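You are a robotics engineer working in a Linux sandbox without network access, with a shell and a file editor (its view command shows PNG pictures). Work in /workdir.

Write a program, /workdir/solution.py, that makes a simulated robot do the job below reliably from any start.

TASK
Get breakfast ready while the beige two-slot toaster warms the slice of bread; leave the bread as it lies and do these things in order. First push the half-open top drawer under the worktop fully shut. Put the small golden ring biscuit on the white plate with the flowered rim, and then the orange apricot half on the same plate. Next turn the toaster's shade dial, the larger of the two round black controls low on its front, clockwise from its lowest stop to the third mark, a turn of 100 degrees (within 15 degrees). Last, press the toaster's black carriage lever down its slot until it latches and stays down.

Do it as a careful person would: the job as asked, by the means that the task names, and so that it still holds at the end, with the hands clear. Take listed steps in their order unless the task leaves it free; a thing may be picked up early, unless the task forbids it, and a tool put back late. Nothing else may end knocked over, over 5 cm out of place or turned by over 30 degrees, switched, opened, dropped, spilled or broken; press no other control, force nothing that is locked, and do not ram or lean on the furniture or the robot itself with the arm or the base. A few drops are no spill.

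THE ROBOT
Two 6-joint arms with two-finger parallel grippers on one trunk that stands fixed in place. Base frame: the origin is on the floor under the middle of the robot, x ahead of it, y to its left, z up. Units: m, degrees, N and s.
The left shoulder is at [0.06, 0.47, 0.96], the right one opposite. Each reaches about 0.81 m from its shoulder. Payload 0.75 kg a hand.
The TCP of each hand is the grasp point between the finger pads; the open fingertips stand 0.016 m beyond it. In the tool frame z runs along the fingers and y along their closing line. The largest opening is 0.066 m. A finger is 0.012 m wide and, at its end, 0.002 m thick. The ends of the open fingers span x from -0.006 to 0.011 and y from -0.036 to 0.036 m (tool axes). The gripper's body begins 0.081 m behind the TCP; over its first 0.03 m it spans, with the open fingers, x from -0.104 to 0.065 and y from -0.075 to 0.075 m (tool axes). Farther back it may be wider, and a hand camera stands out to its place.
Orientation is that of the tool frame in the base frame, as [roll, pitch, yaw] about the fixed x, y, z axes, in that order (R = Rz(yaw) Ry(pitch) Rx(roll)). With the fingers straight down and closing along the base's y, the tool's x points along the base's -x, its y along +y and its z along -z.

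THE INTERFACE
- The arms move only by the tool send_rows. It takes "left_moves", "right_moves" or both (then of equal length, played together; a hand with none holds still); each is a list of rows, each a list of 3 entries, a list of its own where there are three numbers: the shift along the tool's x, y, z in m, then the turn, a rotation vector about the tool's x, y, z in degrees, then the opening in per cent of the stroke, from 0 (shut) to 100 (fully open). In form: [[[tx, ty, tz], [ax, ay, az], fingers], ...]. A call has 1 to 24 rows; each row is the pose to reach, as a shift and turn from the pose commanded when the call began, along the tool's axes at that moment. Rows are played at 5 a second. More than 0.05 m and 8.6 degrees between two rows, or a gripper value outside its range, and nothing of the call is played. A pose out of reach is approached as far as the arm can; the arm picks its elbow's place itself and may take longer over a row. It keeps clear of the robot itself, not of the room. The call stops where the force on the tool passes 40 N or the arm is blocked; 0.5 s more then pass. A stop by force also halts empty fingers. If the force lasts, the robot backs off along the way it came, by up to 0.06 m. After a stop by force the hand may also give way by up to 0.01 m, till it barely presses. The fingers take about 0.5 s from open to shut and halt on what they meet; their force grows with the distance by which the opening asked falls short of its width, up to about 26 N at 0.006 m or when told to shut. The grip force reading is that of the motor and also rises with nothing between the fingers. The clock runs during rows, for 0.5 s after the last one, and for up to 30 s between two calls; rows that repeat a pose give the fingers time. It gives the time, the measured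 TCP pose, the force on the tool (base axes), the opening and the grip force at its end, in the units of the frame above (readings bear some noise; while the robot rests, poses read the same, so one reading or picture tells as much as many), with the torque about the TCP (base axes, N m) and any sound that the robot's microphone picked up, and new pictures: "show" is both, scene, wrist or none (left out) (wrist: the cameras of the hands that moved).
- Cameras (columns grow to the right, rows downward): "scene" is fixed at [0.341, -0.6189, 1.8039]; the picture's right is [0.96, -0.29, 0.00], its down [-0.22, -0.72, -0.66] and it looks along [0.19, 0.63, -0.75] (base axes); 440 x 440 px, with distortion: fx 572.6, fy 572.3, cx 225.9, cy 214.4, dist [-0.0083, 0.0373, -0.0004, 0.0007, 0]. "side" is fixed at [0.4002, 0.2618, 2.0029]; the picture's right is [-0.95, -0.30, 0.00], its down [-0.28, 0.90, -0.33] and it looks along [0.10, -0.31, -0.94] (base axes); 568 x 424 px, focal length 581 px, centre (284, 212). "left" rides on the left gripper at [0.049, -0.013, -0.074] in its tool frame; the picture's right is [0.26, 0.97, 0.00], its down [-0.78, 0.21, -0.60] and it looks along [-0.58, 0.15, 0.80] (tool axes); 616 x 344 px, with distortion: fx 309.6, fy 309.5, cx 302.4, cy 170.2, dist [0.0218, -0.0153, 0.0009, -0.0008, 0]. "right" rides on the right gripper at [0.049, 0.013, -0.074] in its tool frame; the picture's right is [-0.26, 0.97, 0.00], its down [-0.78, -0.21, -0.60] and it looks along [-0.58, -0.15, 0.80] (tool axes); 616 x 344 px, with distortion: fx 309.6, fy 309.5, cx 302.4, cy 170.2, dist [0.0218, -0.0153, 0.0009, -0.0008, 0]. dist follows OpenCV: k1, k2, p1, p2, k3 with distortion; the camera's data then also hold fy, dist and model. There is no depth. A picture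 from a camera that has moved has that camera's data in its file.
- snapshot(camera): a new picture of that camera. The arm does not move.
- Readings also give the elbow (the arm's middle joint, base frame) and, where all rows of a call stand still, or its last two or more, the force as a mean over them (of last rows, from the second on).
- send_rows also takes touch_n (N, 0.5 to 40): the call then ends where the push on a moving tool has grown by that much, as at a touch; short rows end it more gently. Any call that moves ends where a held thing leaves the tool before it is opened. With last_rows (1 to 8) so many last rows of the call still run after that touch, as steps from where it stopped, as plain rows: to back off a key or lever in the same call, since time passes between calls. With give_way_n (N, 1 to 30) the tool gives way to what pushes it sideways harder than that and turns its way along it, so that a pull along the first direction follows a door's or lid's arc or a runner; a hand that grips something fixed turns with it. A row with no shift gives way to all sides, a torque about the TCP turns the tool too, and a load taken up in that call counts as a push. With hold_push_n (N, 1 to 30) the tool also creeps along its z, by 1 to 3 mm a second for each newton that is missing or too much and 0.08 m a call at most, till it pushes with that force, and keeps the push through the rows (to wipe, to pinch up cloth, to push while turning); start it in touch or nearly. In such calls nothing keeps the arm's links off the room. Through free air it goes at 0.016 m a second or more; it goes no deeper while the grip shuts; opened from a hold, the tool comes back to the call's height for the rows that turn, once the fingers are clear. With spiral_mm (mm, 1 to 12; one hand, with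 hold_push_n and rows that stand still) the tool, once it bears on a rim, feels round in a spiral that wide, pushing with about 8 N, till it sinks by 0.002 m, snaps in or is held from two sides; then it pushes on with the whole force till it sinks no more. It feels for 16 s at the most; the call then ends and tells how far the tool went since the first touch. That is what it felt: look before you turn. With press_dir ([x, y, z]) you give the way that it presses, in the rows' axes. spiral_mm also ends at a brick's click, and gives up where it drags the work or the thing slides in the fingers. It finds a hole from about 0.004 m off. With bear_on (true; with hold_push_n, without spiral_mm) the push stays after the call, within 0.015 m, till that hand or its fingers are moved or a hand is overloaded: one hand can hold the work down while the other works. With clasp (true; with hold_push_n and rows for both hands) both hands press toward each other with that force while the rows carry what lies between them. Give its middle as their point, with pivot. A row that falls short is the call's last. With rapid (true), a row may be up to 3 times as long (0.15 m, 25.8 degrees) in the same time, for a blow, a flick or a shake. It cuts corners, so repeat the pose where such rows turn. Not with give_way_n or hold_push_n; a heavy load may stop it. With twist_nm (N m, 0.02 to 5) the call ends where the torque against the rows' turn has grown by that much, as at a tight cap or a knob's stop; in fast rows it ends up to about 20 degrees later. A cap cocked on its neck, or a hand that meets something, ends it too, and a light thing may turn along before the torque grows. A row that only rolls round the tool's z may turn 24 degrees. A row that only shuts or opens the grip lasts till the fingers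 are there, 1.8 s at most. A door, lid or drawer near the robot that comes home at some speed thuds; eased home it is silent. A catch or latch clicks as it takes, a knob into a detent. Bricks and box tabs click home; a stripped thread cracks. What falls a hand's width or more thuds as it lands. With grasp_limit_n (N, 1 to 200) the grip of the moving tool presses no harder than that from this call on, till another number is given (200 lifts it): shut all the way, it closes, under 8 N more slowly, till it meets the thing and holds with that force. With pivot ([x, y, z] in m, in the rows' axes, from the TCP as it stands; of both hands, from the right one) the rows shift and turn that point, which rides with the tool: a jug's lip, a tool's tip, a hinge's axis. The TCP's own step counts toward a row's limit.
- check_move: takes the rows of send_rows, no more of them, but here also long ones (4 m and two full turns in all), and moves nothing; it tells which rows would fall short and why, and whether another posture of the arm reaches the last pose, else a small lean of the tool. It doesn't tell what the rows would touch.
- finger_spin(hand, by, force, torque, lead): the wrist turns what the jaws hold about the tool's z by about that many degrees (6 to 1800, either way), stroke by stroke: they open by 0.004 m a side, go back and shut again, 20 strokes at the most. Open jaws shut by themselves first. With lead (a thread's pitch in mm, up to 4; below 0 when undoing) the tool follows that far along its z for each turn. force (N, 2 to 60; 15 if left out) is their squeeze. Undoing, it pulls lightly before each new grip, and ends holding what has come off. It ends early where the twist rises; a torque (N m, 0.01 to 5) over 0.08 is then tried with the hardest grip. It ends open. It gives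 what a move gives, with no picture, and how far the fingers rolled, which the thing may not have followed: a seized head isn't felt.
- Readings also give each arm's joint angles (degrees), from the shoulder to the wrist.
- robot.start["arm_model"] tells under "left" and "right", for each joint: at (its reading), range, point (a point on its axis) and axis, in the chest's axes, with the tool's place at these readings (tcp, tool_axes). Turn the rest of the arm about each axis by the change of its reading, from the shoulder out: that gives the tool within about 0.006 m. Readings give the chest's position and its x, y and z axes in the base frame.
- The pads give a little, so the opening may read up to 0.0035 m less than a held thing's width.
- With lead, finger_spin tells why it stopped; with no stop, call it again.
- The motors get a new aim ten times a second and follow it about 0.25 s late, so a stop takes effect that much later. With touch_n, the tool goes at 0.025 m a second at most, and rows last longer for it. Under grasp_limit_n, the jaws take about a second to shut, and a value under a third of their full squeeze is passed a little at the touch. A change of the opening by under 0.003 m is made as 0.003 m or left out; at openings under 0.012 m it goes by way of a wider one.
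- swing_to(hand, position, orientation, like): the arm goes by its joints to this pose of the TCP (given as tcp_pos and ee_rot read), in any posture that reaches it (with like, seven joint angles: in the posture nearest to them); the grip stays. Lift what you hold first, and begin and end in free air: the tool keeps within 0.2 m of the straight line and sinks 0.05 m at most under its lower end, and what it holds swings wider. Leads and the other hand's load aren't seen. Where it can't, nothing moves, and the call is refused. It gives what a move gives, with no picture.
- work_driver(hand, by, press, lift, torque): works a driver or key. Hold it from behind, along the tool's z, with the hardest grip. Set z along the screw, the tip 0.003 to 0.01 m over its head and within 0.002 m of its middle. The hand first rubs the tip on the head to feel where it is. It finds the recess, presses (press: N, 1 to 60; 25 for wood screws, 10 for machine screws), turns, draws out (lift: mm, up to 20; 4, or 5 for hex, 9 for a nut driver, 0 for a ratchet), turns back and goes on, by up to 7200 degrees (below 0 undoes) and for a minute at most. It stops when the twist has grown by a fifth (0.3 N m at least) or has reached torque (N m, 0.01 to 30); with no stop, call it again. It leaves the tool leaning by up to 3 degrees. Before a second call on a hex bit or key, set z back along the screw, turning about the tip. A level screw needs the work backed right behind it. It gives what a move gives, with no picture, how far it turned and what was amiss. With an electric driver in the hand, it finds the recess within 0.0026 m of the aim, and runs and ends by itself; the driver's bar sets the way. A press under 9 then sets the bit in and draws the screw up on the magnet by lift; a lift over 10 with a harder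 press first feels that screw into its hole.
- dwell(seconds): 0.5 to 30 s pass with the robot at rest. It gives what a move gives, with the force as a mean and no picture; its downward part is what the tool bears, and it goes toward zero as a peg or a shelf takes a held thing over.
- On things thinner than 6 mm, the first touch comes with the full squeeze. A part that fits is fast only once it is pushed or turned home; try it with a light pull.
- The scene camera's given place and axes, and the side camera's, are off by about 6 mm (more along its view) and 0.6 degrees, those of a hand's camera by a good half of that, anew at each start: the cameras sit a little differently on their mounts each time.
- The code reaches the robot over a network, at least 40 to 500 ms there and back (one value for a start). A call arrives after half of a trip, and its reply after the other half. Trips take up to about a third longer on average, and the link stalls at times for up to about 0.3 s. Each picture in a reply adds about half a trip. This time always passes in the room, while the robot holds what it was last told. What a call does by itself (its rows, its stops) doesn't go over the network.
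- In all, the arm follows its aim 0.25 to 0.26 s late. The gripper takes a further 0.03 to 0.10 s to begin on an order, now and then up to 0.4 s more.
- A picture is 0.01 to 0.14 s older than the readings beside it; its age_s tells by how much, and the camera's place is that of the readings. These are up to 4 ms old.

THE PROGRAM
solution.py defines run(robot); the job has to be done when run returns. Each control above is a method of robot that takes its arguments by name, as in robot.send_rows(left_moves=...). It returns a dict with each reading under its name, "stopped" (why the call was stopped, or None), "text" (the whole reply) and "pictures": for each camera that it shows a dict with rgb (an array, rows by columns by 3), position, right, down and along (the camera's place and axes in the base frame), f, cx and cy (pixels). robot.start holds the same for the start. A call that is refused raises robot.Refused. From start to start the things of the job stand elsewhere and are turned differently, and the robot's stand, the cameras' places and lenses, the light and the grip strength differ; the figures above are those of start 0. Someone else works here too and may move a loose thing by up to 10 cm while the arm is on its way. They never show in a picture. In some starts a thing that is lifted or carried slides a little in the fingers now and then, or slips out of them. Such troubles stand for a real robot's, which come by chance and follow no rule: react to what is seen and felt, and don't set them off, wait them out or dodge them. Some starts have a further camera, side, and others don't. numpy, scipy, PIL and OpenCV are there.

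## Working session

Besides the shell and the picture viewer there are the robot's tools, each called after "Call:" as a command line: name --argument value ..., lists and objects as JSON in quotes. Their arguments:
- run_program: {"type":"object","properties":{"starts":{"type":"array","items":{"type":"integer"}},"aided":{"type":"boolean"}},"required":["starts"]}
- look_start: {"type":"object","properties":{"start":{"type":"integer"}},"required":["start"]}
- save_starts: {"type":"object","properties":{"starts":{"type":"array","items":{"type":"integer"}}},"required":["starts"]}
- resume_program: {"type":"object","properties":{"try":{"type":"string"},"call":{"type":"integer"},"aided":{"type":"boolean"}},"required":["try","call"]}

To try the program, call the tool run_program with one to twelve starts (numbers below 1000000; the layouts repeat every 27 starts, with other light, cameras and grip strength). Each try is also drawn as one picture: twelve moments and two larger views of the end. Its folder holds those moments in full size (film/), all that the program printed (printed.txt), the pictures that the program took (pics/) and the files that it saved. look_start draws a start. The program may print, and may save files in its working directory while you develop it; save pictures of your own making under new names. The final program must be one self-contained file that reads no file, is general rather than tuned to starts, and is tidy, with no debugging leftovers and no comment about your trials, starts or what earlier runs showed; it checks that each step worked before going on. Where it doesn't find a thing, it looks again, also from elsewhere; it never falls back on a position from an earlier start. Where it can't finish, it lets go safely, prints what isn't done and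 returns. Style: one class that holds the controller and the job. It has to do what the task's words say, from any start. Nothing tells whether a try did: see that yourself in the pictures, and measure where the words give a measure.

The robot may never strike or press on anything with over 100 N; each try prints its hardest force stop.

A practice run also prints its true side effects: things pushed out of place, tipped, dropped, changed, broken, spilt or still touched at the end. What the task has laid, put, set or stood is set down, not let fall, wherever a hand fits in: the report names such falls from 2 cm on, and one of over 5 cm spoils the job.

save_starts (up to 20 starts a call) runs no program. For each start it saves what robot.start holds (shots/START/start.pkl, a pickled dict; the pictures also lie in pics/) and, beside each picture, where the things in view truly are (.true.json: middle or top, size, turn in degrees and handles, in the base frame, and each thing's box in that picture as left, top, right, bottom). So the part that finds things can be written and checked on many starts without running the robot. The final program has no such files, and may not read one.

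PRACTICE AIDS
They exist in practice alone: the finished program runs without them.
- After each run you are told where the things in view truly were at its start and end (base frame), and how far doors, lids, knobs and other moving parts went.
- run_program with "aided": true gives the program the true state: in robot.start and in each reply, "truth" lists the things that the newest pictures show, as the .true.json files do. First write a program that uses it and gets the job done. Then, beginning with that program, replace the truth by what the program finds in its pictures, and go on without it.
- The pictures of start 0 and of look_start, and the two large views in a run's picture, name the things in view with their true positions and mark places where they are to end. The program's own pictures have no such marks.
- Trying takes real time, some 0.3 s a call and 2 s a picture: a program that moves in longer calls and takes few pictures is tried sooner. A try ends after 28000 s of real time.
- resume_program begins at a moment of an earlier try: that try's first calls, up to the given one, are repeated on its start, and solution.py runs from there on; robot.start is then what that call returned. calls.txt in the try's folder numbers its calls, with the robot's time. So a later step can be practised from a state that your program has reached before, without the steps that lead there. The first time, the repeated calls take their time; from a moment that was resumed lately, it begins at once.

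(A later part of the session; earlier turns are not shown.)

```bash
cd /workdir; wc dev/src/*.py; cat dev/src/a_head.py
```

```text
  545  3158 26510 dev/src/a_head.py
  235  1557 13415 dev/src/b_find.py
  413  2350 20531 dev/src/c_job.py
 1193  7065 60456 total
"""Breakfast: shut the drawer, plate the biscuit and the apricot, set the dial, press the lever.

The joint readings and the hand cameras' mounts are a little off, so each arm first calibrates
itself from pictures of the room. Things are then found roughly with the fixed cameras and
exactly with the camera of the hand that is to touch them. Lengths are in m, angles in degrees.
"""
from itertools import chain, islice, permutations, product
from types import SimpleNamespace as Record

import cv2
import numpy as np
from numpy.linalg import norm
from scipy.optimize import least_squares
from scipy.spatial.transform import Rotation

# The arms.
JOINTS = [0, 1, 3, 4, 5, 6]  # the readings that belong to real joints
REACH = 0.601  # from the shoulder to the wrist's centre
WRIST = 0.2  # from the wrist's centre to the TCP
STRIDE = 0.007  # of a push
# How far each joint rests from its aim after it has moved up, and after it has moved down.
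LAGS = np.array([[-0.12, 0.3, -0.1, -0.2, -0.15, -0.2], [0.15, 2.75, 0.95, 0.2, 0.45, 0.2]])
# Spread of the unknowns: six joint offsets, the camera's shift (mm) and the camera's turn.
SPREAD = np.array([1.3, 0.4, 0.4, 3, 1.5, 3.5, 3.5, 3.5, 3.5, 0.25, 0.25, 0.25])

# The hand, in tool axes.
STROKE = 0.066
TIP = np.array([0.0079, 0.0, 0.016])  # the fingertips' corner on the camera's side
# Points along a finger's edges, with y counted from its pad, and corners of the gripper's body.
FINGER = np.vstack([np.linspace((end, 0, 0.016), (root, flare, -0.05), 8)[1:]
                    for end, root in ((0.0079, 0.027), (-0.005, -0.025)) for flare in (0, 0.029)])
BODY = np.array([(0.066, 0.023, -0.072), (0.02, 0.075, -0.081), (-0.104, 0.021, -0.096)])
GENTLE, FIRM = 4, 15  # N, the grips for food and for the dial

# Free poses of the left hand, mirrored for the right: x, y, z, heading, tilt, roll.
PARK = (0.30, 0.47, 1.15, 0, 5, 0)
SURVEY = [(0.33, 0.56, 1.10, -25, 15, 0), (0.36, 0.44, 1.05, -10, 20, 35),
          (0.34, 0.32, 1.00, -10, 5, -25), (0.36, 0.20, 0.97, 0, 15, 0),
          (0.40, 0.12, 1.08, 10, 10, 0), (0.46, 0.20, 1.12, -15, 25, -35),
          (0.48, 0.32, 1.06, -25, 30, 20), (0.42, 0.42, 1.16, -15, 20, 0)]

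# The kitchen.
TOP, THICKNESS = 0.91, 0.04  # of the worktop
FRONT_DEPTH = 0.02  # the TCP gets this far under the worktop only when the drawer is shut
UP = np.array([0.0, 0.0, 1.0])
AHEAD = np.array([1.0, 0.0, 0.0])
PLATE_RADIUS, PLATE_WELL, PLATE_RIM, PLATE_FLOOR = 0.10, 0.063, 0.021, 0.005
PLATE_PROFILE = [PLATE_WELL, PLATE_RADIUS, 0.115, 0.12], [PLATE_FLOOR, PLATE_RIM, PLATE_RIM, 0]
BISCUIT, APRICOT = 'ring biscuit', 'apricot half'
MIDDLE = {BISCUIT: 0.005, APRICOT: 0.0085}  # how high their middles lie
LEAST_WIDTH = 0.024  # a grip that shuts farther holds neither
RELEASE = 0.056  # an opening that frees either
# Ways to take a food, the easy one first: the opening, the hand's greatest swerve, the least
# clearance, and the least clearance at its rough place that is worth a closer look.
GRIPS = [Record(opening=STROKE, swerve=30, gap=0.004, hope=0),
         Record(opening=RELEASE, swerve=80, gap=-0.003, hope=-0.03)]
SHADE = 100  # the dial's turn from its lowest stop
DIAL_WIDTH = 0.022
# How far the dial's mark and the lever's paddle stand before the dial's middle, the button behind.
MARK_LEAD, PADDLE_LEAD, BUTTON_SETBACK = 0.0085, 0.012, 0.003


def turn(vector):
    """Rotation matrix of a rotation vector."""
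    return cv2.Rodrigues(np.radians(np.asarray(vector, float)))[0]


def turn_vector(matrix):
    return Rotation.from_matrix(matrix).as_rotvec(degrees=True)


def hand_axes(heading, tilt, roll=0):
    """Tool axes with the fingers tilted from straight down toward a heading, camera below."""
    return turn([0, 0, heading]) @ turn([0, 180 - tilt, 0]) @ turn([0, 0, roll])


def unit(v):
    return v / norm(v, axis=-1, keepdims=True)


def bearing(v):
    return np.degrees(np.arctan2(v[1], v[0]))


def toward(heading):
    return turn([0, 0, heading]) @ AHEAD


def apart(a, b):
    """Level distance between two places."""
    return norm((a - b)[..., :2], axis=-1)


def crossing(places, rays):
    """The point nearest to all these rays, and by how much each misses it."""
    across = np.eye(3) - np.einsum('ni,nj->nij', rays, rays)
    point = np.linalg.lstsq(across.sum(0), np.einsum('nij,nj->i', across, places), rcond=None)[0]
    return point, norm(np.einsum('nij,nj->ni', across, point - places), axis=1)


class Breakfast:
    """The controller of both arms and the job. A step that can't be done raises RuntimeError."""

    def __init__(self, robot):
        self.robot = robot
        self.state = robot.start
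        self.arms = self.left, self.right = self.new_arm('left', 1), self.new_arm('right', -1)
        self.fixed_cameras = [n for n in robot.start['pictures'] if n not in ('left', 'right')]
        self.edge = self.plate = self.toaster = self.toaster_arm = None
        self.clicks = 0  # how many have been heard
        self.taken = []  # where other food lies, from the plate's middle

    # ---- Arm model

    def new_arm(self, name, side):
        model = self.state['arm_model'][name]
        chest = np.array(self.state['chest position'])
        points = np.array(model['point'])[JOINTS] + chest
        arm = Record(name=name, side=side, points=points, shoulder=points[1],
                     at=np.array(model['at'])[JOINTS], axes=unit(np.array(model['axis'])[JOINTS]),
                     tcp=np.array(model['tcp']) + chest,
                     tool=Rotation.from_matrix(np.transpose(model['tool_axes'])).as_matrix(),
                     errors=np.zeros(12), base=np.zeros(3), lags=LAGS, opening=STROKE, free=True,
                     parked=True, load=None, stop=None)
        arm.aim = self.joints(arm)
        place, axes, _ = self.forward(arm, arm.aim)
        view = self.new_view(self.state['pictures'][name])
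        arm.mount = axes.T @ (view.place - place), axes.T @ view.axes
        return arm

    def arms_near(self, place):
        """Both arms, the one nearer to this place first."""
        return sorted(self.arms, key=lambda arm: apart(arm.shoulder, place))

    def joints(self, arm):
        """The joint readings, refined by the finer reading of the TCP."""
        q = np.array(self.state[arm.name + '_joint angles'])[JOINTS]
        place, _, jacobian = self.forward(arm, q)
        miss = self.state[arm.name + '_tcp_pos'] - place
        return q + np.degrees(np.linalg.pinv(jacobian[:3]) @ miss)

    @staticmethod
    def forward(arm, q):
        """TCP, tool axes and Jacobian at these joint angles."""
        spin, shift, axes, points = np.eye(3), np.zeros(3), [], []
        for axis, point, angle in zip(arm.axes, arm.points, q - arm.at):
            axes.append(spin @ axis)
            points.append(spin @ point + shift)
            spin = spin @ turn(axis * angle)
            shift = points[-1] - spin @ point
        place = spin @ arm.tcp + shift
        return place, spin @ arm.tool, np.hstack([np.cross(axes, place - points), axes]).T

    def inverse(self, arm, place, axes, q):
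        """The joint angles near q that give this pose."""
        for _ in range(100):
            now, now_axes, jacobian = self.forward(arm, q)
            miss = np.r_[place - now, np.radians(turn_vector(axes @ now_axes.T))]
            if np.abs(miss).max() < 2e-5:
                return q
            step = np.linalg.solve(jacobian.T @ jacobian + 1e-6 * np.eye(6), jacobian.T @ miss)
            q = q + np.degrees(step * min(1, 0.25 / np.abs(step).max()))
        raise RuntimeError(f'the {arm.name} arm cannot reach {np.round(place, 2)}')

    @staticmethod
    def excess(arm, place, axes):
        """The way by which this pose lies beyond the arm's reach."""
        stretch = place - WRIST * axes[:, 2] - arm.shoulder - arm.base
        return unit(stretch) * max(0, norm(stretch) - REACH)

    def solve(self, arm, place, axes, q):
        """The joint readings near q at which the tool truly has this pose, drawn into reach."""
        place = place - self.excess(arm, place, axes) - arm.base
        return self.inverse(arm, place, axes, q + arm.errors[:6]) - arm.errors[:6]

    def pose(self, arm):
        """Where the tool truly is."""
        place, axes, _ = self.forward(arm, self.joints(arm) + arm.errors[:6])
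        return place + arm.base, axes

    # ---- Motion

    def swing(self, arm, place, axes):
        """A long move through free air, by the joints, with the wrist unflipped."""
        waist = arm.axes[0, 2] * bearing(place - arm.shoulder)
        q = (self.solve(arm, place, axes, np.array([waist, 10, 80, 0, 40, 0])) + 180) % 360 - 180
        if abs(q[3]) > 90:
            q[3:] = q[3] - 180 * np.sign(q[3]), -q[4], q[5] - 180 * np.sign(q[5])
        q, arm.parked = self.solve(arm, place, axes, q), False
        if not self.insist(arm, lambda: self.aim_at(arm, q)):
            self.steady(arm)
            raise RuntimeError(f'the {arm.name} arm met something on its way')

    def aim_at(self, arm, q):
        """Sends the joints to this aim. False if the robot stopped on the way."""
        place, axes, _ = self.forward(arm, q)
        try:
            reply = self.robot.swing_to(
                hand=arm.name, position=place.tolist(), like=np.insert(q, 2, 0).tolist(),
                orientation=Rotation.from_matrix(axes).as_euler('xyz', degrees=True).tolist())
        except self.robot.Refused:
            return self.play(arm, [q])
        arm.aim = q
        return self.went_well(arm, reply)

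    def went_well(self, arm, reply):
        """Takes in the reply to a move. False if the robot stopped on the way."""
        self.state, arm.stop = reply, reply['stopped']
        self.clicks += 'click' in reply.get('heard', '')
        if arm.stop:
            arm.aim = self.joints(arm)
        return not arm.stop

    def station(self, arm, pose):
        x, y, z, heading, tilt, roll = pose
        self.swing(arm, np.array([x, arm.side * y, z]),
                   hand_axes(arm.side * heading, tilt, arm.side * roll))

    def steady(self, arm):
        """Sets the aim at which the arm stays where it is and bears on nothing."""
        stop = arm.stop
        for _ in range(3):
            if self.aim_at(arm, self.joints(arm) - [0.4, 0.6] @ arm.lags):
                break
        arm.stop = stop

    def insist(self, arm, move):
        """Repeats a move that is stopped by force, for as long as it gains ground.

        Near full stretch, the joints' friction alone can read as enough force for a stop.
        """
        idle = 0
        for _ in range(16):
            before = self.pose(arm)[0]
            if move():
                return True
            idle += norm(self.pose(arm)[0] - before) < 0.004
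            if idle > 2 or 'passed its limit' not in arm.stop:
                break
        return False

    def play(self, arm, aims, **options):
        """Sends joint aims as rows. False if the robot stopped on the way."""
        steps = []
        for last, aim in zip([arm.aim] + aims, aims):
            (a, a_axes, _), (b, b_axes, _) = self.forward(arm, last), self.forward(arm, aim)
            count = max(norm(b - a) / 0.04, norm(turn_vector(a_axes.T @ b_axes)) / 7)
            steps += list(np.linspace(last, aim, int(count) + 2)[1:])
        for first in range(0, len(steps), 24):
            origin, frame, _ = self.forward(arm, arm.aim)
            rows = []
            for arm.aim in steps[first:first + 24]:
                place, axes, _ = self.forward(arm, arm.aim)
                shift, spin = (place - origin) @ frame, turn_vector(frame.T @ axes)
                rows.append([shift.tolist(), spin.tolist(), min(100, 100 * arm.opening / STROKE)])
            reply = self.robot.send_rows(**{arm.name + '_moves': rows}, **options)
            if not self.went_well(arm, reply):
                self.steady(arm)
                return False
        return True

    def follow(self, arm, poses, touching=False):
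        """Leads the tool through these poses, aiming beyond each joint's lag.

        A move that ends in free air corrects the lags by what it misses its end.
        """
        q = rest = self.joints(arm)
        lag, way, aims = np.clip(q - arm.aim, arm.lags[0] - 0.3, arm.lags[1] + 0.3), np.zeros(6), []
        for place, axes in poses:
            q = self.solve(arm, place, axes, q)
            moving = np.abs(q - rest) > 0.1
            way, rest = np.where(moving, np.sign(q - rest), way), np.where(moving, q, rest)
            lag = np.where(moving, np.where(way > 0, *arm.lags), lag)
            aims.append(q - lag)
        if not self.play(arm, aims + aims[-1:]):
            return False
        if not touching:
            miss = np.clip(self.joints(arm) - q, -0.6, 0.6)
            arm.lags = np.clip(arm.lags + 0.2 * np.abs(way) * miss, LAGS - 0.7, LAGS + 0.7)
        return True

    def glide(self, arm, place, axes=None, step=0.02, touching=False):
        """A straight move, which goes on along its line after a stop. False if it falls short."""
        start, start_axes = self.pose(arm)
        spin = np.zeros(3) if axes is None else turn_vector(axes @ start_axes.T)
        count = max(norm(place - start) / step, norm(spin) / 6)
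        line = [(start + share * (place - start), turn(share * spin) @ start_axes)
                for share in np.linspace(0, 1, int(count) + 2)]

        def move():
            nearest = np.argmin([norm(point - self.pose(arm)[0]) for point, _ in line])
            return self.follow(arm, line[nearest + 1:] or line[-1:], touching)

        return self.insist(arm, move) or norm(place - self.pose(arm)[0]) < 0.008

    def shift(self, arm, way, step=0.02):
        return self.glide(arm, self.pose(arm)[0] + way, step=step)

    def press(self, arm, way, patience):
        """Pushes along a way in short strides, keeping to its line.

        It ends at a click, or when so many strides near the way's end have brought it no farther.
        """
        (start, axes), clicks, stops = self.pose(arm), self.clicks, 0
        length, way, gone = norm(way), unit(way), [0] * (patience + 1)
        for _ in range(int(3 * length / STRIDE)):
            q = self.joints(arm)
            ahead = self.solve(arm, start + (gone[-1] + STRIDE) * way, axes, q)
            stops += not self.play(arm, [arm.aim + ahead - q])
            gone.append((self.pose(arm)[0] - start) @ way)
            stalled = gone[-1] > 0.7 * length and gone[-1] - gone[-1 - patience] < 0.0015
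            if self.clicks > clicks or stalled or stops > 2 * patience or gone[-1] > length:
                return

    def fingers(self, arm, opening, force=FIRM):
        """Opens or shuts the grip with the arm bearing on nothing, and gives the opening."""
        self.steady(arm)
        arm.opening = min(opening, STROKE)
        self.play(arm, [arm.aim], grasp_limit_n=force)
        return self.width(arm)

    def width(self, arm):
        """The opening, once the fingers are at rest."""
        name = arm.name + '_gripper_width'
        for _ in range(12):
            before = self.state[name]
            if abs(before - arm.opening) < 0.002:
                break
            self.play(arm, [arm.aim])
            if abs(self.state[name] - before) < 0.0006:
                break
        return self.state[name]

    def park(self, arm):
        """Draws the hand back from whatever it is at, and out of the cameras' way."""
        if not arm.parked:
            place, axes = self.pose(arm)
            back = -0.08 * toward(bearing(axes[:, 2]))
            self.shift(arm, back + 0.04 * UP if place[2] > TOP else 2 * back)
            if arm.opening < STROKE:
                self.fingers(arm, STROKE)
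            self.station(arm, PARK)
            arm.parked = True

    # ---- Pictures

    @staticmethod
    def new_view(picture):
        """A picture with its camera, and its colours relative to the white things in it."""
        rgb = cv2.GaussianBlur(picture['rgb'].astype(np.float32), (0, 0), 0.7) + 4
        rgb /= np.median(rgb[rgb[..., 2] >= np.percentile(rgb[..., 2], 92)], axis=0)
        axes = np.c_[picture['right'], picture['down'], picture['along']]
        return Record(
            raw=picture['rgb'], red=rgb[..., 0], green=rgb[..., 1] / rgb[..., 0],
            yellow=1 - rgb[..., 2] / rgb[..., 0], free=np.ones(rgb.shape[:2], bool),
            place=np.array(picture['position']), axes=Rotation.from_matrix(axes).as_matrix(),
            lens=np.array([[picture['f'], 0, picture['cx'] - 0.5],
                           [0, picture.get('fy', picture['f']), picture['cy'] - 0.5], [0, 0, 1.0]]),
            warp=np.array(picture.get('dist', np.zeros(5)), float))

    def camera_pose(self, arm, view, errors):
        """Where the hand's camera truly was for a view, given the arm's errors."""
        place, axes, _ = self.forward(arm, view.joints + errors[:6])
        return (place + arm.base + axes @ (view.mount[0] + errors[6:9] / 1000),
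                axes @ view.mount[1] @ turn(errors[9:]))

    def look(self, arm):
        """A new view from the hand's camera, once the arm has settled."""
        self.state = self.robot.dwell(seconds=0.5)
        view = self.snapshot(arm.name)
        view.joints = self.joints(arm)
        place, axes, _ = self.forward(arm, view.joints)
        view.mount = axes.T @ (view.place - place), axes.T @ view.axes
        view.place, view.axes = self.camera_pose(arm, view, arm.errors)
        view.free = view.free & arm.free
        return view

    def look_at(self, arm, target, heading, distance, steepness, tilt, aside=0):
        """A view of a place from this far off and this many degrees above it."""
        axes = hand_axes(heading, tilt)
        camera = target - distance * turn([0, 0, heading]) @ turn([0, steepness, 0]) @ AHEAD
        place = camera + aside * axes[:, 1] - axes @ arm.mount[0]
        if norm(place - self.pose(arm)[0]) < 0.15:
            self.glide(arm, place, axes, step=0.03)
        else:
            self.swing(arm, place, axes)
        return self.look(arm)

    def snapshot(self, camera):
        return self.new_view(self.robot.snapshot(camera=camera)['pictures'][camera])

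    @staticmethod
    def sights(view, pixels):
        """Directions of these pixels in the camera's own axes."""
        pixels = np.reshape(pixels, (-1, 1, 2)).astype(float)
        flat = cv2.undistortPoints(pixels, view.lens, view.warp)[:, 0]
        return unit(np.c_[flat, np.ones(len(flat))])

    def rays(self, view, pixels):
        return self.sights(view, pixels) @ view.axes.T

    def on_plane(self, view, pixels, point, normal=UP):
        rays = self.rays(view, pixels)
        return view.place + rays * ((point - view.place) @ normal / (rays @ normal))[:, None]

    @staticmethod
    def project(view, points):
        """Pixels of these points; far outside the picture for points beside or behind it."""
        local = (points - view.place) @ view.axes
        flat = local[..., :2] / np.maximum(local[..., 2:], 1e-6)
        radius2 = np.minimum((flat ** 2).sum(-1, keepdims=True), 1.6)
        flat *= 1 + radius2 * (view.warp[0] + radius2 * view.warp[1])
        return np.clip(flat * np.diag(view.lens)[:2] + view.lens[:2, 2], -1e4, 1e4)

    def sample(self, view, image, points):
        """The image's values at these points; NaN where they are not in sight."""
        pixels = self.project(view, points).astype(np.float32)
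        image = np.where(view.free, image, np.nan).astype(np.float32)
        values = cv2.remap(image, pixels.reshape(len(pixels), -1, 2), None, cv2.INTER_LINEAR,
                           borderValue=np.nan)
        return values.reshape(points.shape[:-1])

    # ---- Calibration

    def survey(self, arm, poses, variant=0):
        """Views from these free poses, shifted a little for each variant."""
        views = []
        for pose in poses:
            self.station(arm, np.add(pose, variant * np.array([-0.02, 0.02, 0.02, 5, 4, 8])))
            views.append(self.look(arm))
        self.station(arm, PARK)
        arm.parked = True
        arm.views += views
        return views

    def calibrate(self, arm):
        """Surveys the room and fits the arm's errors so that all its views agree."""
        arm.views = [self.look(arm)]
        for variant in range(3):
            self.survey(arm, SURVEY, variant)
            if self.fit_errors(arm, arm.views):
                return
        raise RuntimeError(f'the {arm.name} arm could not be calibrated')

    def align(self):
        """Turns and shifts each arm's frame so that both have the worktop's edge in one place."""
        edges = [self.edge_in(self.placed(arm, arm.views), arm.shoulder[1]) for arm in self.arms]
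        self.edge = np.mean([x for x, _, _ in edges])
        for arm, (x, skew, rise) in zip(self.arms, edges):
            arm.errors[0] += skew * arm.axes[0, 2]
            arm.base = np.array([self.edge - x, 0, -rise])
            self.placed(arm, arm.views)

    def placed(self, arm, views):
        """The views, with their cameras put where the arm's errors say."""
        for view in views:
            view.place, view.axes = self.camera_pose(arm, view, arm.errors)
            view.free = arm.free
        return views

    def fit_errors(self, arm, views):
        """Fits arm.errors to matched features and to the fingertips; True if the fit is sound."""
        brightest = np.max([view.raw.max(axis=2) for view in views], axis=0)
        mounted = Record(**{**vars(views[0]), 'place': arm.mount[0], 'axes': arm.mount[1]})
        arm.free = self.between_fingers(mounted, brightest)
        first, second, sights_1, sights_2 = self.match(views, arm.free)
        corners = TIP + [[0, -0.0335, 0], [0, 0.0335, 0]]
        corner_sights = self.fingertips(mounted, brightest, corners)
        focal = views[0].lens[0, 0]

        def gaps(errors):
            """By how many pixels the two rays of each match miss each other."""
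            places, axes = map(np.array, zip(*(self.camera_pose(arm, v, errors) for v in views)))
            base = places[second] - places[first]
            ray_1 = np.einsum('nij,nj->ni', axes[first], sights_1)
            ray_2 = np.einsum('nij,nj->ni', axes[second], sights_2)
            normal_1, normal_2 = np.cross(base, ray_1), np.cross(base, ray_2)
            return focal * (normal_1 * ray_2).sum(1) / norm(np.c_[normal_1, normal_2], axis=1)

        def misfit(errors, scale):
            camera, axes = arm.mount[0] + errors[6:9] / 1000, arm.mount[1] @ turn(errors[9:])
            tips, gap = unit(corners - camera) @ axes, gaps(errors) / scale
            return np.r_[weights * gap / (1 + gap ** 2) ** 0.35,
                         focal * (tips - corner_sights).ravel() / 0.3, errors / SPREAD]

        pair = first * len(views) + second
        weights, errors = np.minimum(1, np.sqrt(12 / np.bincount(pair)[pair])), np.zeros(12)
        for scale in (16, 6, 2, 0.6):
            errors = least_squares(misfit, errors, x_scale=SPREAD, args=(scale,)).x
        arm.errors = errors
        fitting = np.abs(gaps(errors)) < 1
        return fitting.sum() >= 150 and fitting.mean() > 0.6

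    def match(self, views, free):
        """Features seen in two views: both views' numbers and the feature's direction in each."""
        sift, features = cv2.SIFT_create(contrastThreshold=0.015), []
        free = cv2.erode(free.astype(np.uint8), np.ones((5, 5)))
        for number, view in enumerate(views):
            grey = cv2.GaussianBlur(cv2.cvtColor(view.raw, cv2.COLOR_RGB2GRAY), (0, 0), 0.6)
            keys, looks = sift.detectAndCompute(grey, free)
            if len(keys) >= 12:
                features.append((number, self.sights(view, np.array([k.pt for k in keys]) - 0.25),
                                 np.sqrt(looks / looks.sum(axis=1, keepdims=True))))
        found = []
        for n, (first, sights_1, looks_1) in enumerate(features):
            for second, sights_2, looks_2 in features[n + 1:]:
                pairs = [(sights_1[best.queryIdx], sights_2[best.trainIdx])
                         for best, other in cv2.BFMatcher().knnMatch(looks_1, looks_2, k=2)
                         if best.distance < 0.75 * other.distance]
                if len(pairs) < 12:
                    continue
                a, b = np.swapaxes(pairs, 0, 1)
                _, agree = cv2.findEssentialMat(a[:, :2] / a[:, 2:], b[:, :2] / b[:, 2:], np.eye(3),
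                                                cv2.RANSAC, 0.999, 1 / views[0].lens[0, 0])
                if agree is not None and agree.sum() >= 12:
                    found += [(first, second, *pairs[k]) for k in np.flatnonzero(agree)]
        if not found:
            raise RuntimeError('the hand camera shows nothing to calibrate by')
        return map(np.array, zip(*found))

    def between_fingers(self, mounted, brightest):
        """The pixels that the open fingers, dark in every view, leave free."""
        near = np.zeros(brightest.shape, np.uint8)
        finger = np.vstack([TIP, FINGER, 1.2 * FINGER - 0.2 * TIP]) + [0, STROKE / 2, 0]
        for points in (finger, finger * [1, -1, 1]):
            hull = cv2.convexHull(self.project(mounted, points).astype(np.int32))
            cv2.fillConvexPoly(near, hull, 1)
        dark = cv2.GaussianBlur(brightest, (0, 0), 1) < 0.55 * np.percentile(brightest, 85)
        return cv2.dilate(cv2.dilate(near, np.ones((61, 61))) & dark, np.ones((7, 7))) == 0

    def fingertips(self, mounted, brightest, corners):
        """Directions of the fingertips' corners."""
        pixels = []
        for corner in corners:
            outward = np.array([1, -0.9 * np.sign(corner[1]), 0.3]) / 1000
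            guess, beyond = self.project(mounted, np.array([corner, corner + outward]))
            patch = cv2.getRectSubPix(brightest.astype(np.float32), (101, 101), tuple(guess))
            patch = cv2.resize(patch, None, fx=4, fy=4, interpolation=cv2.INTER_CUBIC)
            dark = (patch < np.percentile(patch, [2, 75]).mean()).astype(np.uint8)
            _, labels, stats, _ = cv2.connectedComponentsWithStats(dark)
            finger = np.argwhere(labels == 1 + stats[1:, cv2.CC_STAT_AREA].argmax())[:, ::-1]
            finger = (finger + 0.5) / 4 - 50.5 + guess
            lead = finger @ unit(beyond - guess)
            pixels.append(finger[lead > lead.max() - 1].mean(axis=0))
        return self.sights(mounted, pixels)
```

```bash
cd /workdir; cat dev/src/b_find.py
```

```text
    # ---- Finding things in views

    def foods(self, view):
        """The bite-sized golden things that are wholly in sight, the brightest first."""
        golden = (1 - view.green < 0.68 * view.yellow) & (view.red > 0.2) & view.free
        golden = np.where(golden, view.yellow, 0)
        peak = cv2.dilate(cv2.blur(golden, (2, 2)), np.ones((15, 15)))
        mask = ((golden > 0.66 * peak) & (peak > 0.48)).astype(np.uint8)
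        mask = cv2.morphologyEx(mask, cv2.MORPH_CLOSE, np.ones((3, 3)))
        found = []
        for outline in cv2.findContours(mask, cv2.RETR_EXTERNAL, cv2.CHAIN_APPROX_NONE)[0]:
            if cv2.contourArea(cv2.convexHull(outline)) < 40:
                continue
            spread = outline[:, 0] - outline[:, 0].mean(axis=0)
            half = spread @ np.linalg.eigh(spread.T @ spread)[1][:, 1] > 0
            for parts in ([outline], [outline[half], outline[~half]]):  # two may touch
                foods = [self.food_in(view, mask, cv2.convexHull(part)) for part in parts]
                if all(foods):
                    found += foods
                    break
        return sorted(found, key=lambda food: -food.light)

    def food_in(self, view, mask, hull):
        """The food with this hull, if its size and colour fit and it lies on something white."""
        if self.rays(view, hull)[:, 2].max() > -0.1:
            return None
        body = cv2.fillConvexPoly(np.zeros_like(mask), hull, 1)
        pixel, flesh = np.argwhere(body).mean(axis=0)[::-1], (body & mask) > 0
        place = self.on_plane(view, pixel, (TOP + 0.007) * UP)[0]
        sight = unit(place - view.place)
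        across = unit(np.cross(sight, UP))
        rim = self.on_plane(view, hull, place, sight)
        width, depth = np.ptp(rim @ across), np.ptp(rim @ np.cross(across, sight))
        yellow, light = np.median(view.yellow[flesh]), np.median(view.red[flesh])
        in_sight = cv2.erode(view.free.astype(np.uint8), np.ones((3, 3)), borderValue=0)
        if not (0.026 < width < 0.056 and 0.3 < depth / width < 1.5 and in_sight[body > 0].all()
                and yellow > 0.48 and light > 0.55 and flesh.sum() > 0.45 * body.sum()
                and self.surround(view, body, (view.yellow < 0.45) & (view.red > 0.2)) > 0.4
                and min(apart(place, arm.shoulder) for arm in self.arms) < REACH + WRIST):
            return None
        inside = cv2.distanceTransform(body, cv2.DIST_L2, 3)
        core = np.percentile((view.yellow * view.red)[inside > 0.6 * inside.max()], 20)
        kind = BISCUIT if core < 0.48 else APRICOT  # the ring has its hole there
        return Record(kind=kind, light=light, pixel=pixel, place=place,
                      on_rim=self.on_plane(view, pixel, (TOP + PLATE_RIM) * UP)[0])

    def food_near(self, view, kind, spot, radius):
        """Where the food nearest to a spot lies on that spot's surface, or None."""
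        middle = MIDDLE[kind] * UP
        seen = [self.on_plane(view, food.pixel, spot + middle)[0] - middle
                for food in self.foods(view)]
        return min((place for place in seen if apart(place, spot) < radius),
                   key=lambda place: apart(place, spot), default=None)

    @staticmethod
    def surround(view, body, wanted):
        """The share of wanted pixels round a shape."""
        band = (cv2.dilate(body, np.ones((11, 11))) > cv2.dilate(body, np.ones((7, 7)))) & view.free
        return wanted[band].sum() / max(band.sum(), 1)

    def plate_in(self, view, near, radius):
        """The middle of the plate's rim, which is whiter than the worktop, or None."""
        angles = np.linspace(0, 2 * np.pi, 60, endpoint=False)
        circle = np.c_[np.cos(angles), np.sin(angles), 0 * angles]
        tint = np.where(view.red > 0.3, view.yellow, np.maximum(view.yellow, 0.15))
        best = np.r_[near[:2], TOP + PLATE_RIM]
        for span, step, margin in ((radius, 0.006, 0.007), (0.008, 0.001, 0.003)):
            shifts = np.arange(-span, span + 1e-6, step)
            middles = best + np.stack(np.meshgrid(shifts, shifts, [0]), axis=-1).reshape(-1, 1, 3)
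            inner, outer = (self.sample(view, tint, middles + (PLATE_RADIUS + d) * circle)
                            for d in (-margin, margin))
            steps = np.where(inner < 0.1, np.clip((outer - inner) / 0.06, -1, 1), -0.3)
            seen = np.isfinite(inner + outer)
            scores = np.where(seen, steps, 0).sum(axis=1) / np.maximum(seen.sum(axis=1), 40)
            best = middles[scores.argmax(), 0]
            if span == radius and scores.max() < 0.55:
                return None
        return best

    @staticmethod
    def black_parts(view):
        """What is much darker than the surface round it."""
        surface = cv2.morphologyEx(view.red, cv2.MORPH_CLOSE, np.ones((75, 75)))
        return (view.red < 0.42 * surface).astype(np.uint8)

    def on_beige(self, view, mask):
        """Hull, middle and area of each convex shape in the mask that has beige round it."""
        beige = (view.yellow > 0.15) & (view.green > 0.7) & (view.green < 1.02) & (view.red > 0.2)
        for outline in cv2.findContours(mask, cv2.RETR_LIST, cv2.CHAIN_APPROX_NONE)[0]:
            hull = cv2.convexHull(outline)
            area = cv2.contourArea(hull)
            if area > 25 and cv2.contourArea(outline) > 0.8 * area:
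                body = cv2.fillConvexPoly(np.zeros_like(mask), hull, 1)
                if mask[body > 0].mean() > 0.75 and self.surround(view, body, beige) > 0.65:
                    yield hull, np.argwhere(body).mean(axis=0)[::-1], body.sum()

    def knobs_in(self, view):
        """Round black things on beige, each with its ray and its width as an angle."""
        knobs = []
        for hull, pixel, area in self.on_beige(view, self.black_parts(view)):
            ray = self.rays(view, pixel)[0]
            rim = norm(self.rays(view, hull) - ray, axis=1)
            if rim.min() > 0.62 * rim.max():
                width = 2 * np.sqrt(area / np.pi * (ray @ view.axes[:, 2]) ** 3) / view.lens[0, 0]
                knobs.append(Record(pixel=pixel, ray=ray, width=width))
        return knobs

    def controls_in(self, view):
        """Rays to the toaster's dial and to the smaller button level beside it, or None."""
        for dial, button in permutations(self.knobs_in(view), 2):
            distance = DIAL_WIDTH / dial.width
            beside = (button.ray - dial.ray) * distance
            height = view.place[2] + distance * dial.ray[2] - TOP
            if (1.4 < dial.width / button.width < 3.3 and 0.03 < norm(beside) < 0.08
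                    and abs(beside[2]) < 0.025 and -0.01 < height < 0.09):
                return dial.ray, button.ray
        return None

    def toaster_in(self, views):
        """The dial's middle and the way into the toaster's front, from several views; or None."""
        seen = [(view.place, *rays) for view in views if (rays := self.controls_in(view))]
        while len(seen) > 1:
            places, to_dial, to_button = np.swapaxes(seen, 0, 1)
            (dial, misses), (button, _) = crossing(places, to_dial), crossing(places, to_button)
            if misses.max() > 0.003:
                del seen[misses.argmax()]
            elif (to_dial @ to_dial.T).min() > np.cos(np.radians(12)):
                break
            else:
                inward = AHEAD
                for _ in range(3):
                    inward = np.cross(button - BUTTON_SETBACK * inward - dial, UP)
                    inward = unit(inward) * np.sign(inward[0])
                return Record(dial=dial, inward=inward)
        return None

    def on_front(self, view, image, point, lefts, ups):
        """The image laid onto a grid round a point, along the toaster's front; and that grid."""
        left = np.cross(UP, self.toaster.inward)
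        grid = point + lefts[None, :, None] * left + ups[:, None, None] * UP
        return self.sample(view, image, grid), grid

    def pointer_in(self, view, knob):
        """Where the dial's white mark points, clockwise from straight up, or None."""
        inward = self.toaster.inward
        middle = self.on_plane(view, knob.pixel, self.toaster.dial, inward)[0] - MARK_LEAD * inward
        steps = np.arange(-0.01, 0.01001, 0.0002)
        face, _ = self.on_front(view, view.red * (1 - view.yellow), middle, -steps, steps)
        right, up = np.meshgrid(steps, steps)
        face = np.where(np.hypot(right, up) < 0.0098, np.nan_to_num(face), 0)
        core = np.where(np.hypot(right, up) < 0.008, face, 0)
        black, white = np.median(face), core.max()
        if white <= 2 * black:
            return None
        _, labels = cv2.connectedComponents((face > (black + white) / 2).astype(np.uint8))
        mark = np.stack([up, right], axis=-1)[labels == labels.flat[core.argmax()]]
        if len(mark) < 50:
            return None
        along = np.linalg.eigh(np.cov(mark.T))[1][:, 1]
        outward = along @ unit(mark.mean(axis=0))
        return bearing(along * outward) if abs(outward) > 0.9 else None

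    def paddle_in(self, view):
        """The middle of the lever's paddle, a black bar with beige all round it, or None."""
        plane = self.toaster.dial - PADDLE_LEAD * self.toaster.inward
        lefts, ups = np.arange(-0.04, 0.09, 0.001), np.arange(0.01, 0.16, 0.001)
        lit, grid = self.on_front(view, view.red * (1 + view.yellow), plane, lefts, ups)
        if np.isfinite(lit).mean() < 0.3:
            return None
        lit /= np.nanpercentile(lit, 60)
        beige = np.nan_to_num(np.interp(lit, [0.2, 0.55], [0, 1]), nan=0.5)
        bar, end = cv2.blur(beige, (31, 9)), cv2.blur(beige, (7, 9))
        sides = [np.roll(bar, shift, axis=0) for shift in (-11, 11)]
        sides += [np.roll(end, shift, axis=1) for shift in (-23, 23)]
        scores = (np.mean(sides, axis=0) + np.min(sides, axis=0)) / 2 - bar
        return grid.reshape(-1, 3)[scores.argmax()] if scores.max() > 0.4 else None

    def edge_in(self, views, y):
        """The worktop's lower front edge: its x at this y, its skew and how much too high it is."""
        xs, ys = np.arange(0.35, 0.8, 0.001), np.arange(-0.8, 0.8, 0.02)
        grid = np.stack(np.meshgrid(xs, ys, [TOP - THICKNESS]), axis=-1)[:, :, 0]
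        points, slants = [], []
        for view in views:
            light = self.sample(view, view.red * (1 - view.yellow), grid).clip(0, 0.6)
            steps = [np.roll(light, -n, 1) - np.roll(light, n, 1) for n in range(1, 9)]
            steps = np.nan_to_num(np.mean(steps, axis=0))
            found = grid[np.arange(len(ys)), steps.argmax(axis=1)][steps.max(axis=1) > 0.2]
            points += list(found)
            slants += list((found - view.place)[:, 0] / (found - view.place)[:, 2])
        if len(points) < 40:
            raise RuntimeError("the worktop's edge is not in sight")
        points = np.array(points)
        terms = np.c_[np.ones(len(points)), points[:, 1] - y, np.negative(slants)]
        fit = np.array([np.median(points[:, 0]), 0, 0])
        for scale in (0.01, 0.003, 0.001):
            fit = least_squares(lambda guess: terms @ guess - points[:, 0], fit,
                                loss='cauchy', f_scale=scale).x
        return fit[0], np.degrees(fit[1]), fit[2]

    def handle_in(self, views, nearest, farthest):
        """The middle of a bright bar just under the worktop that all views agree on, or None."""
        xs, ys = np.arange(nearest, farthest, 0.003), np.arange(-0.7, 0.7, 0.01)
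        zs = np.arange(TOP - 0.16, TOP - 0.07, 0.003)
        grid = np.stack(np.meshgrid(xs, ys, zs, indexing='ij'), axis=-1)
        votes = 0
        for view in views:
            bright = cv2.dilate(view.red, np.ones((3, 3)))
            thin = cv2.morphologyEx(bright, cv2.MORPH_TOPHAT, np.ones((21, 21)))
            vote = np.interp(self.sample(view, thin, grid), [0, 0.15, 0.25], [-1.2, 0, 0.4])
            votes += np.nan_to_num(vote)
        votes = np.clip(votes, 0, None)
        lengths = votes.sum(axis=1)
        i, k = np.unravel_index(lengths.argmax(), lengths.shape)
        if (votes[i, :, k] > 0.5).sum() < 10:
            return None
        return np.array([xs[i], np.median(ys[votes[i, :, k] > 0.5]), zs[k]])

    def level_near(self, views, place):
        """The worktop's height round a place, at which its specks agree in two views; or None."""
        shifts = np.arange(-0.1, 0.1, 0.001)
        grid = np.r_[place[:2], TOP] + np.stack(np.meshgrid(shifts, shifts, [0]), axis=-1)[:, :, 0]
        off_plate, specks = apart(grid, self.plate) > PLATE_RADIUS + 0.025, []
        for view in views:
            detail = view.red / cv2.GaussianBlur(view.red, (0, 0), 4) - 1
            bare = (view.yellow < 0.35) & (view.red > 0.35) & (np.abs(detail) < 0.25)
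            bare = cv2.erode(bare.astype(np.uint8), np.ones((13, 13)))
            specks.append((view, np.where(bare, np.clip(detail, -0.06, 0.06), np.nan)))
        heights, scores = np.arange(-0.015, 0.0151, 0.0005), []
        for height in heights:
            a, b = (self.sample(view, image, grid + height * UP) for view, image in specks)
            both = np.isfinite(a + b) & off_plate
            scores.append(np.corrcoef(a[both], b[both])[0, 1] if both.sum() > 2000 else 0)
        best = heights[np.argmax(scores)]
        return TOP + best if max(scores) > 0.15 and abs(best) < 0.0085 else None
```

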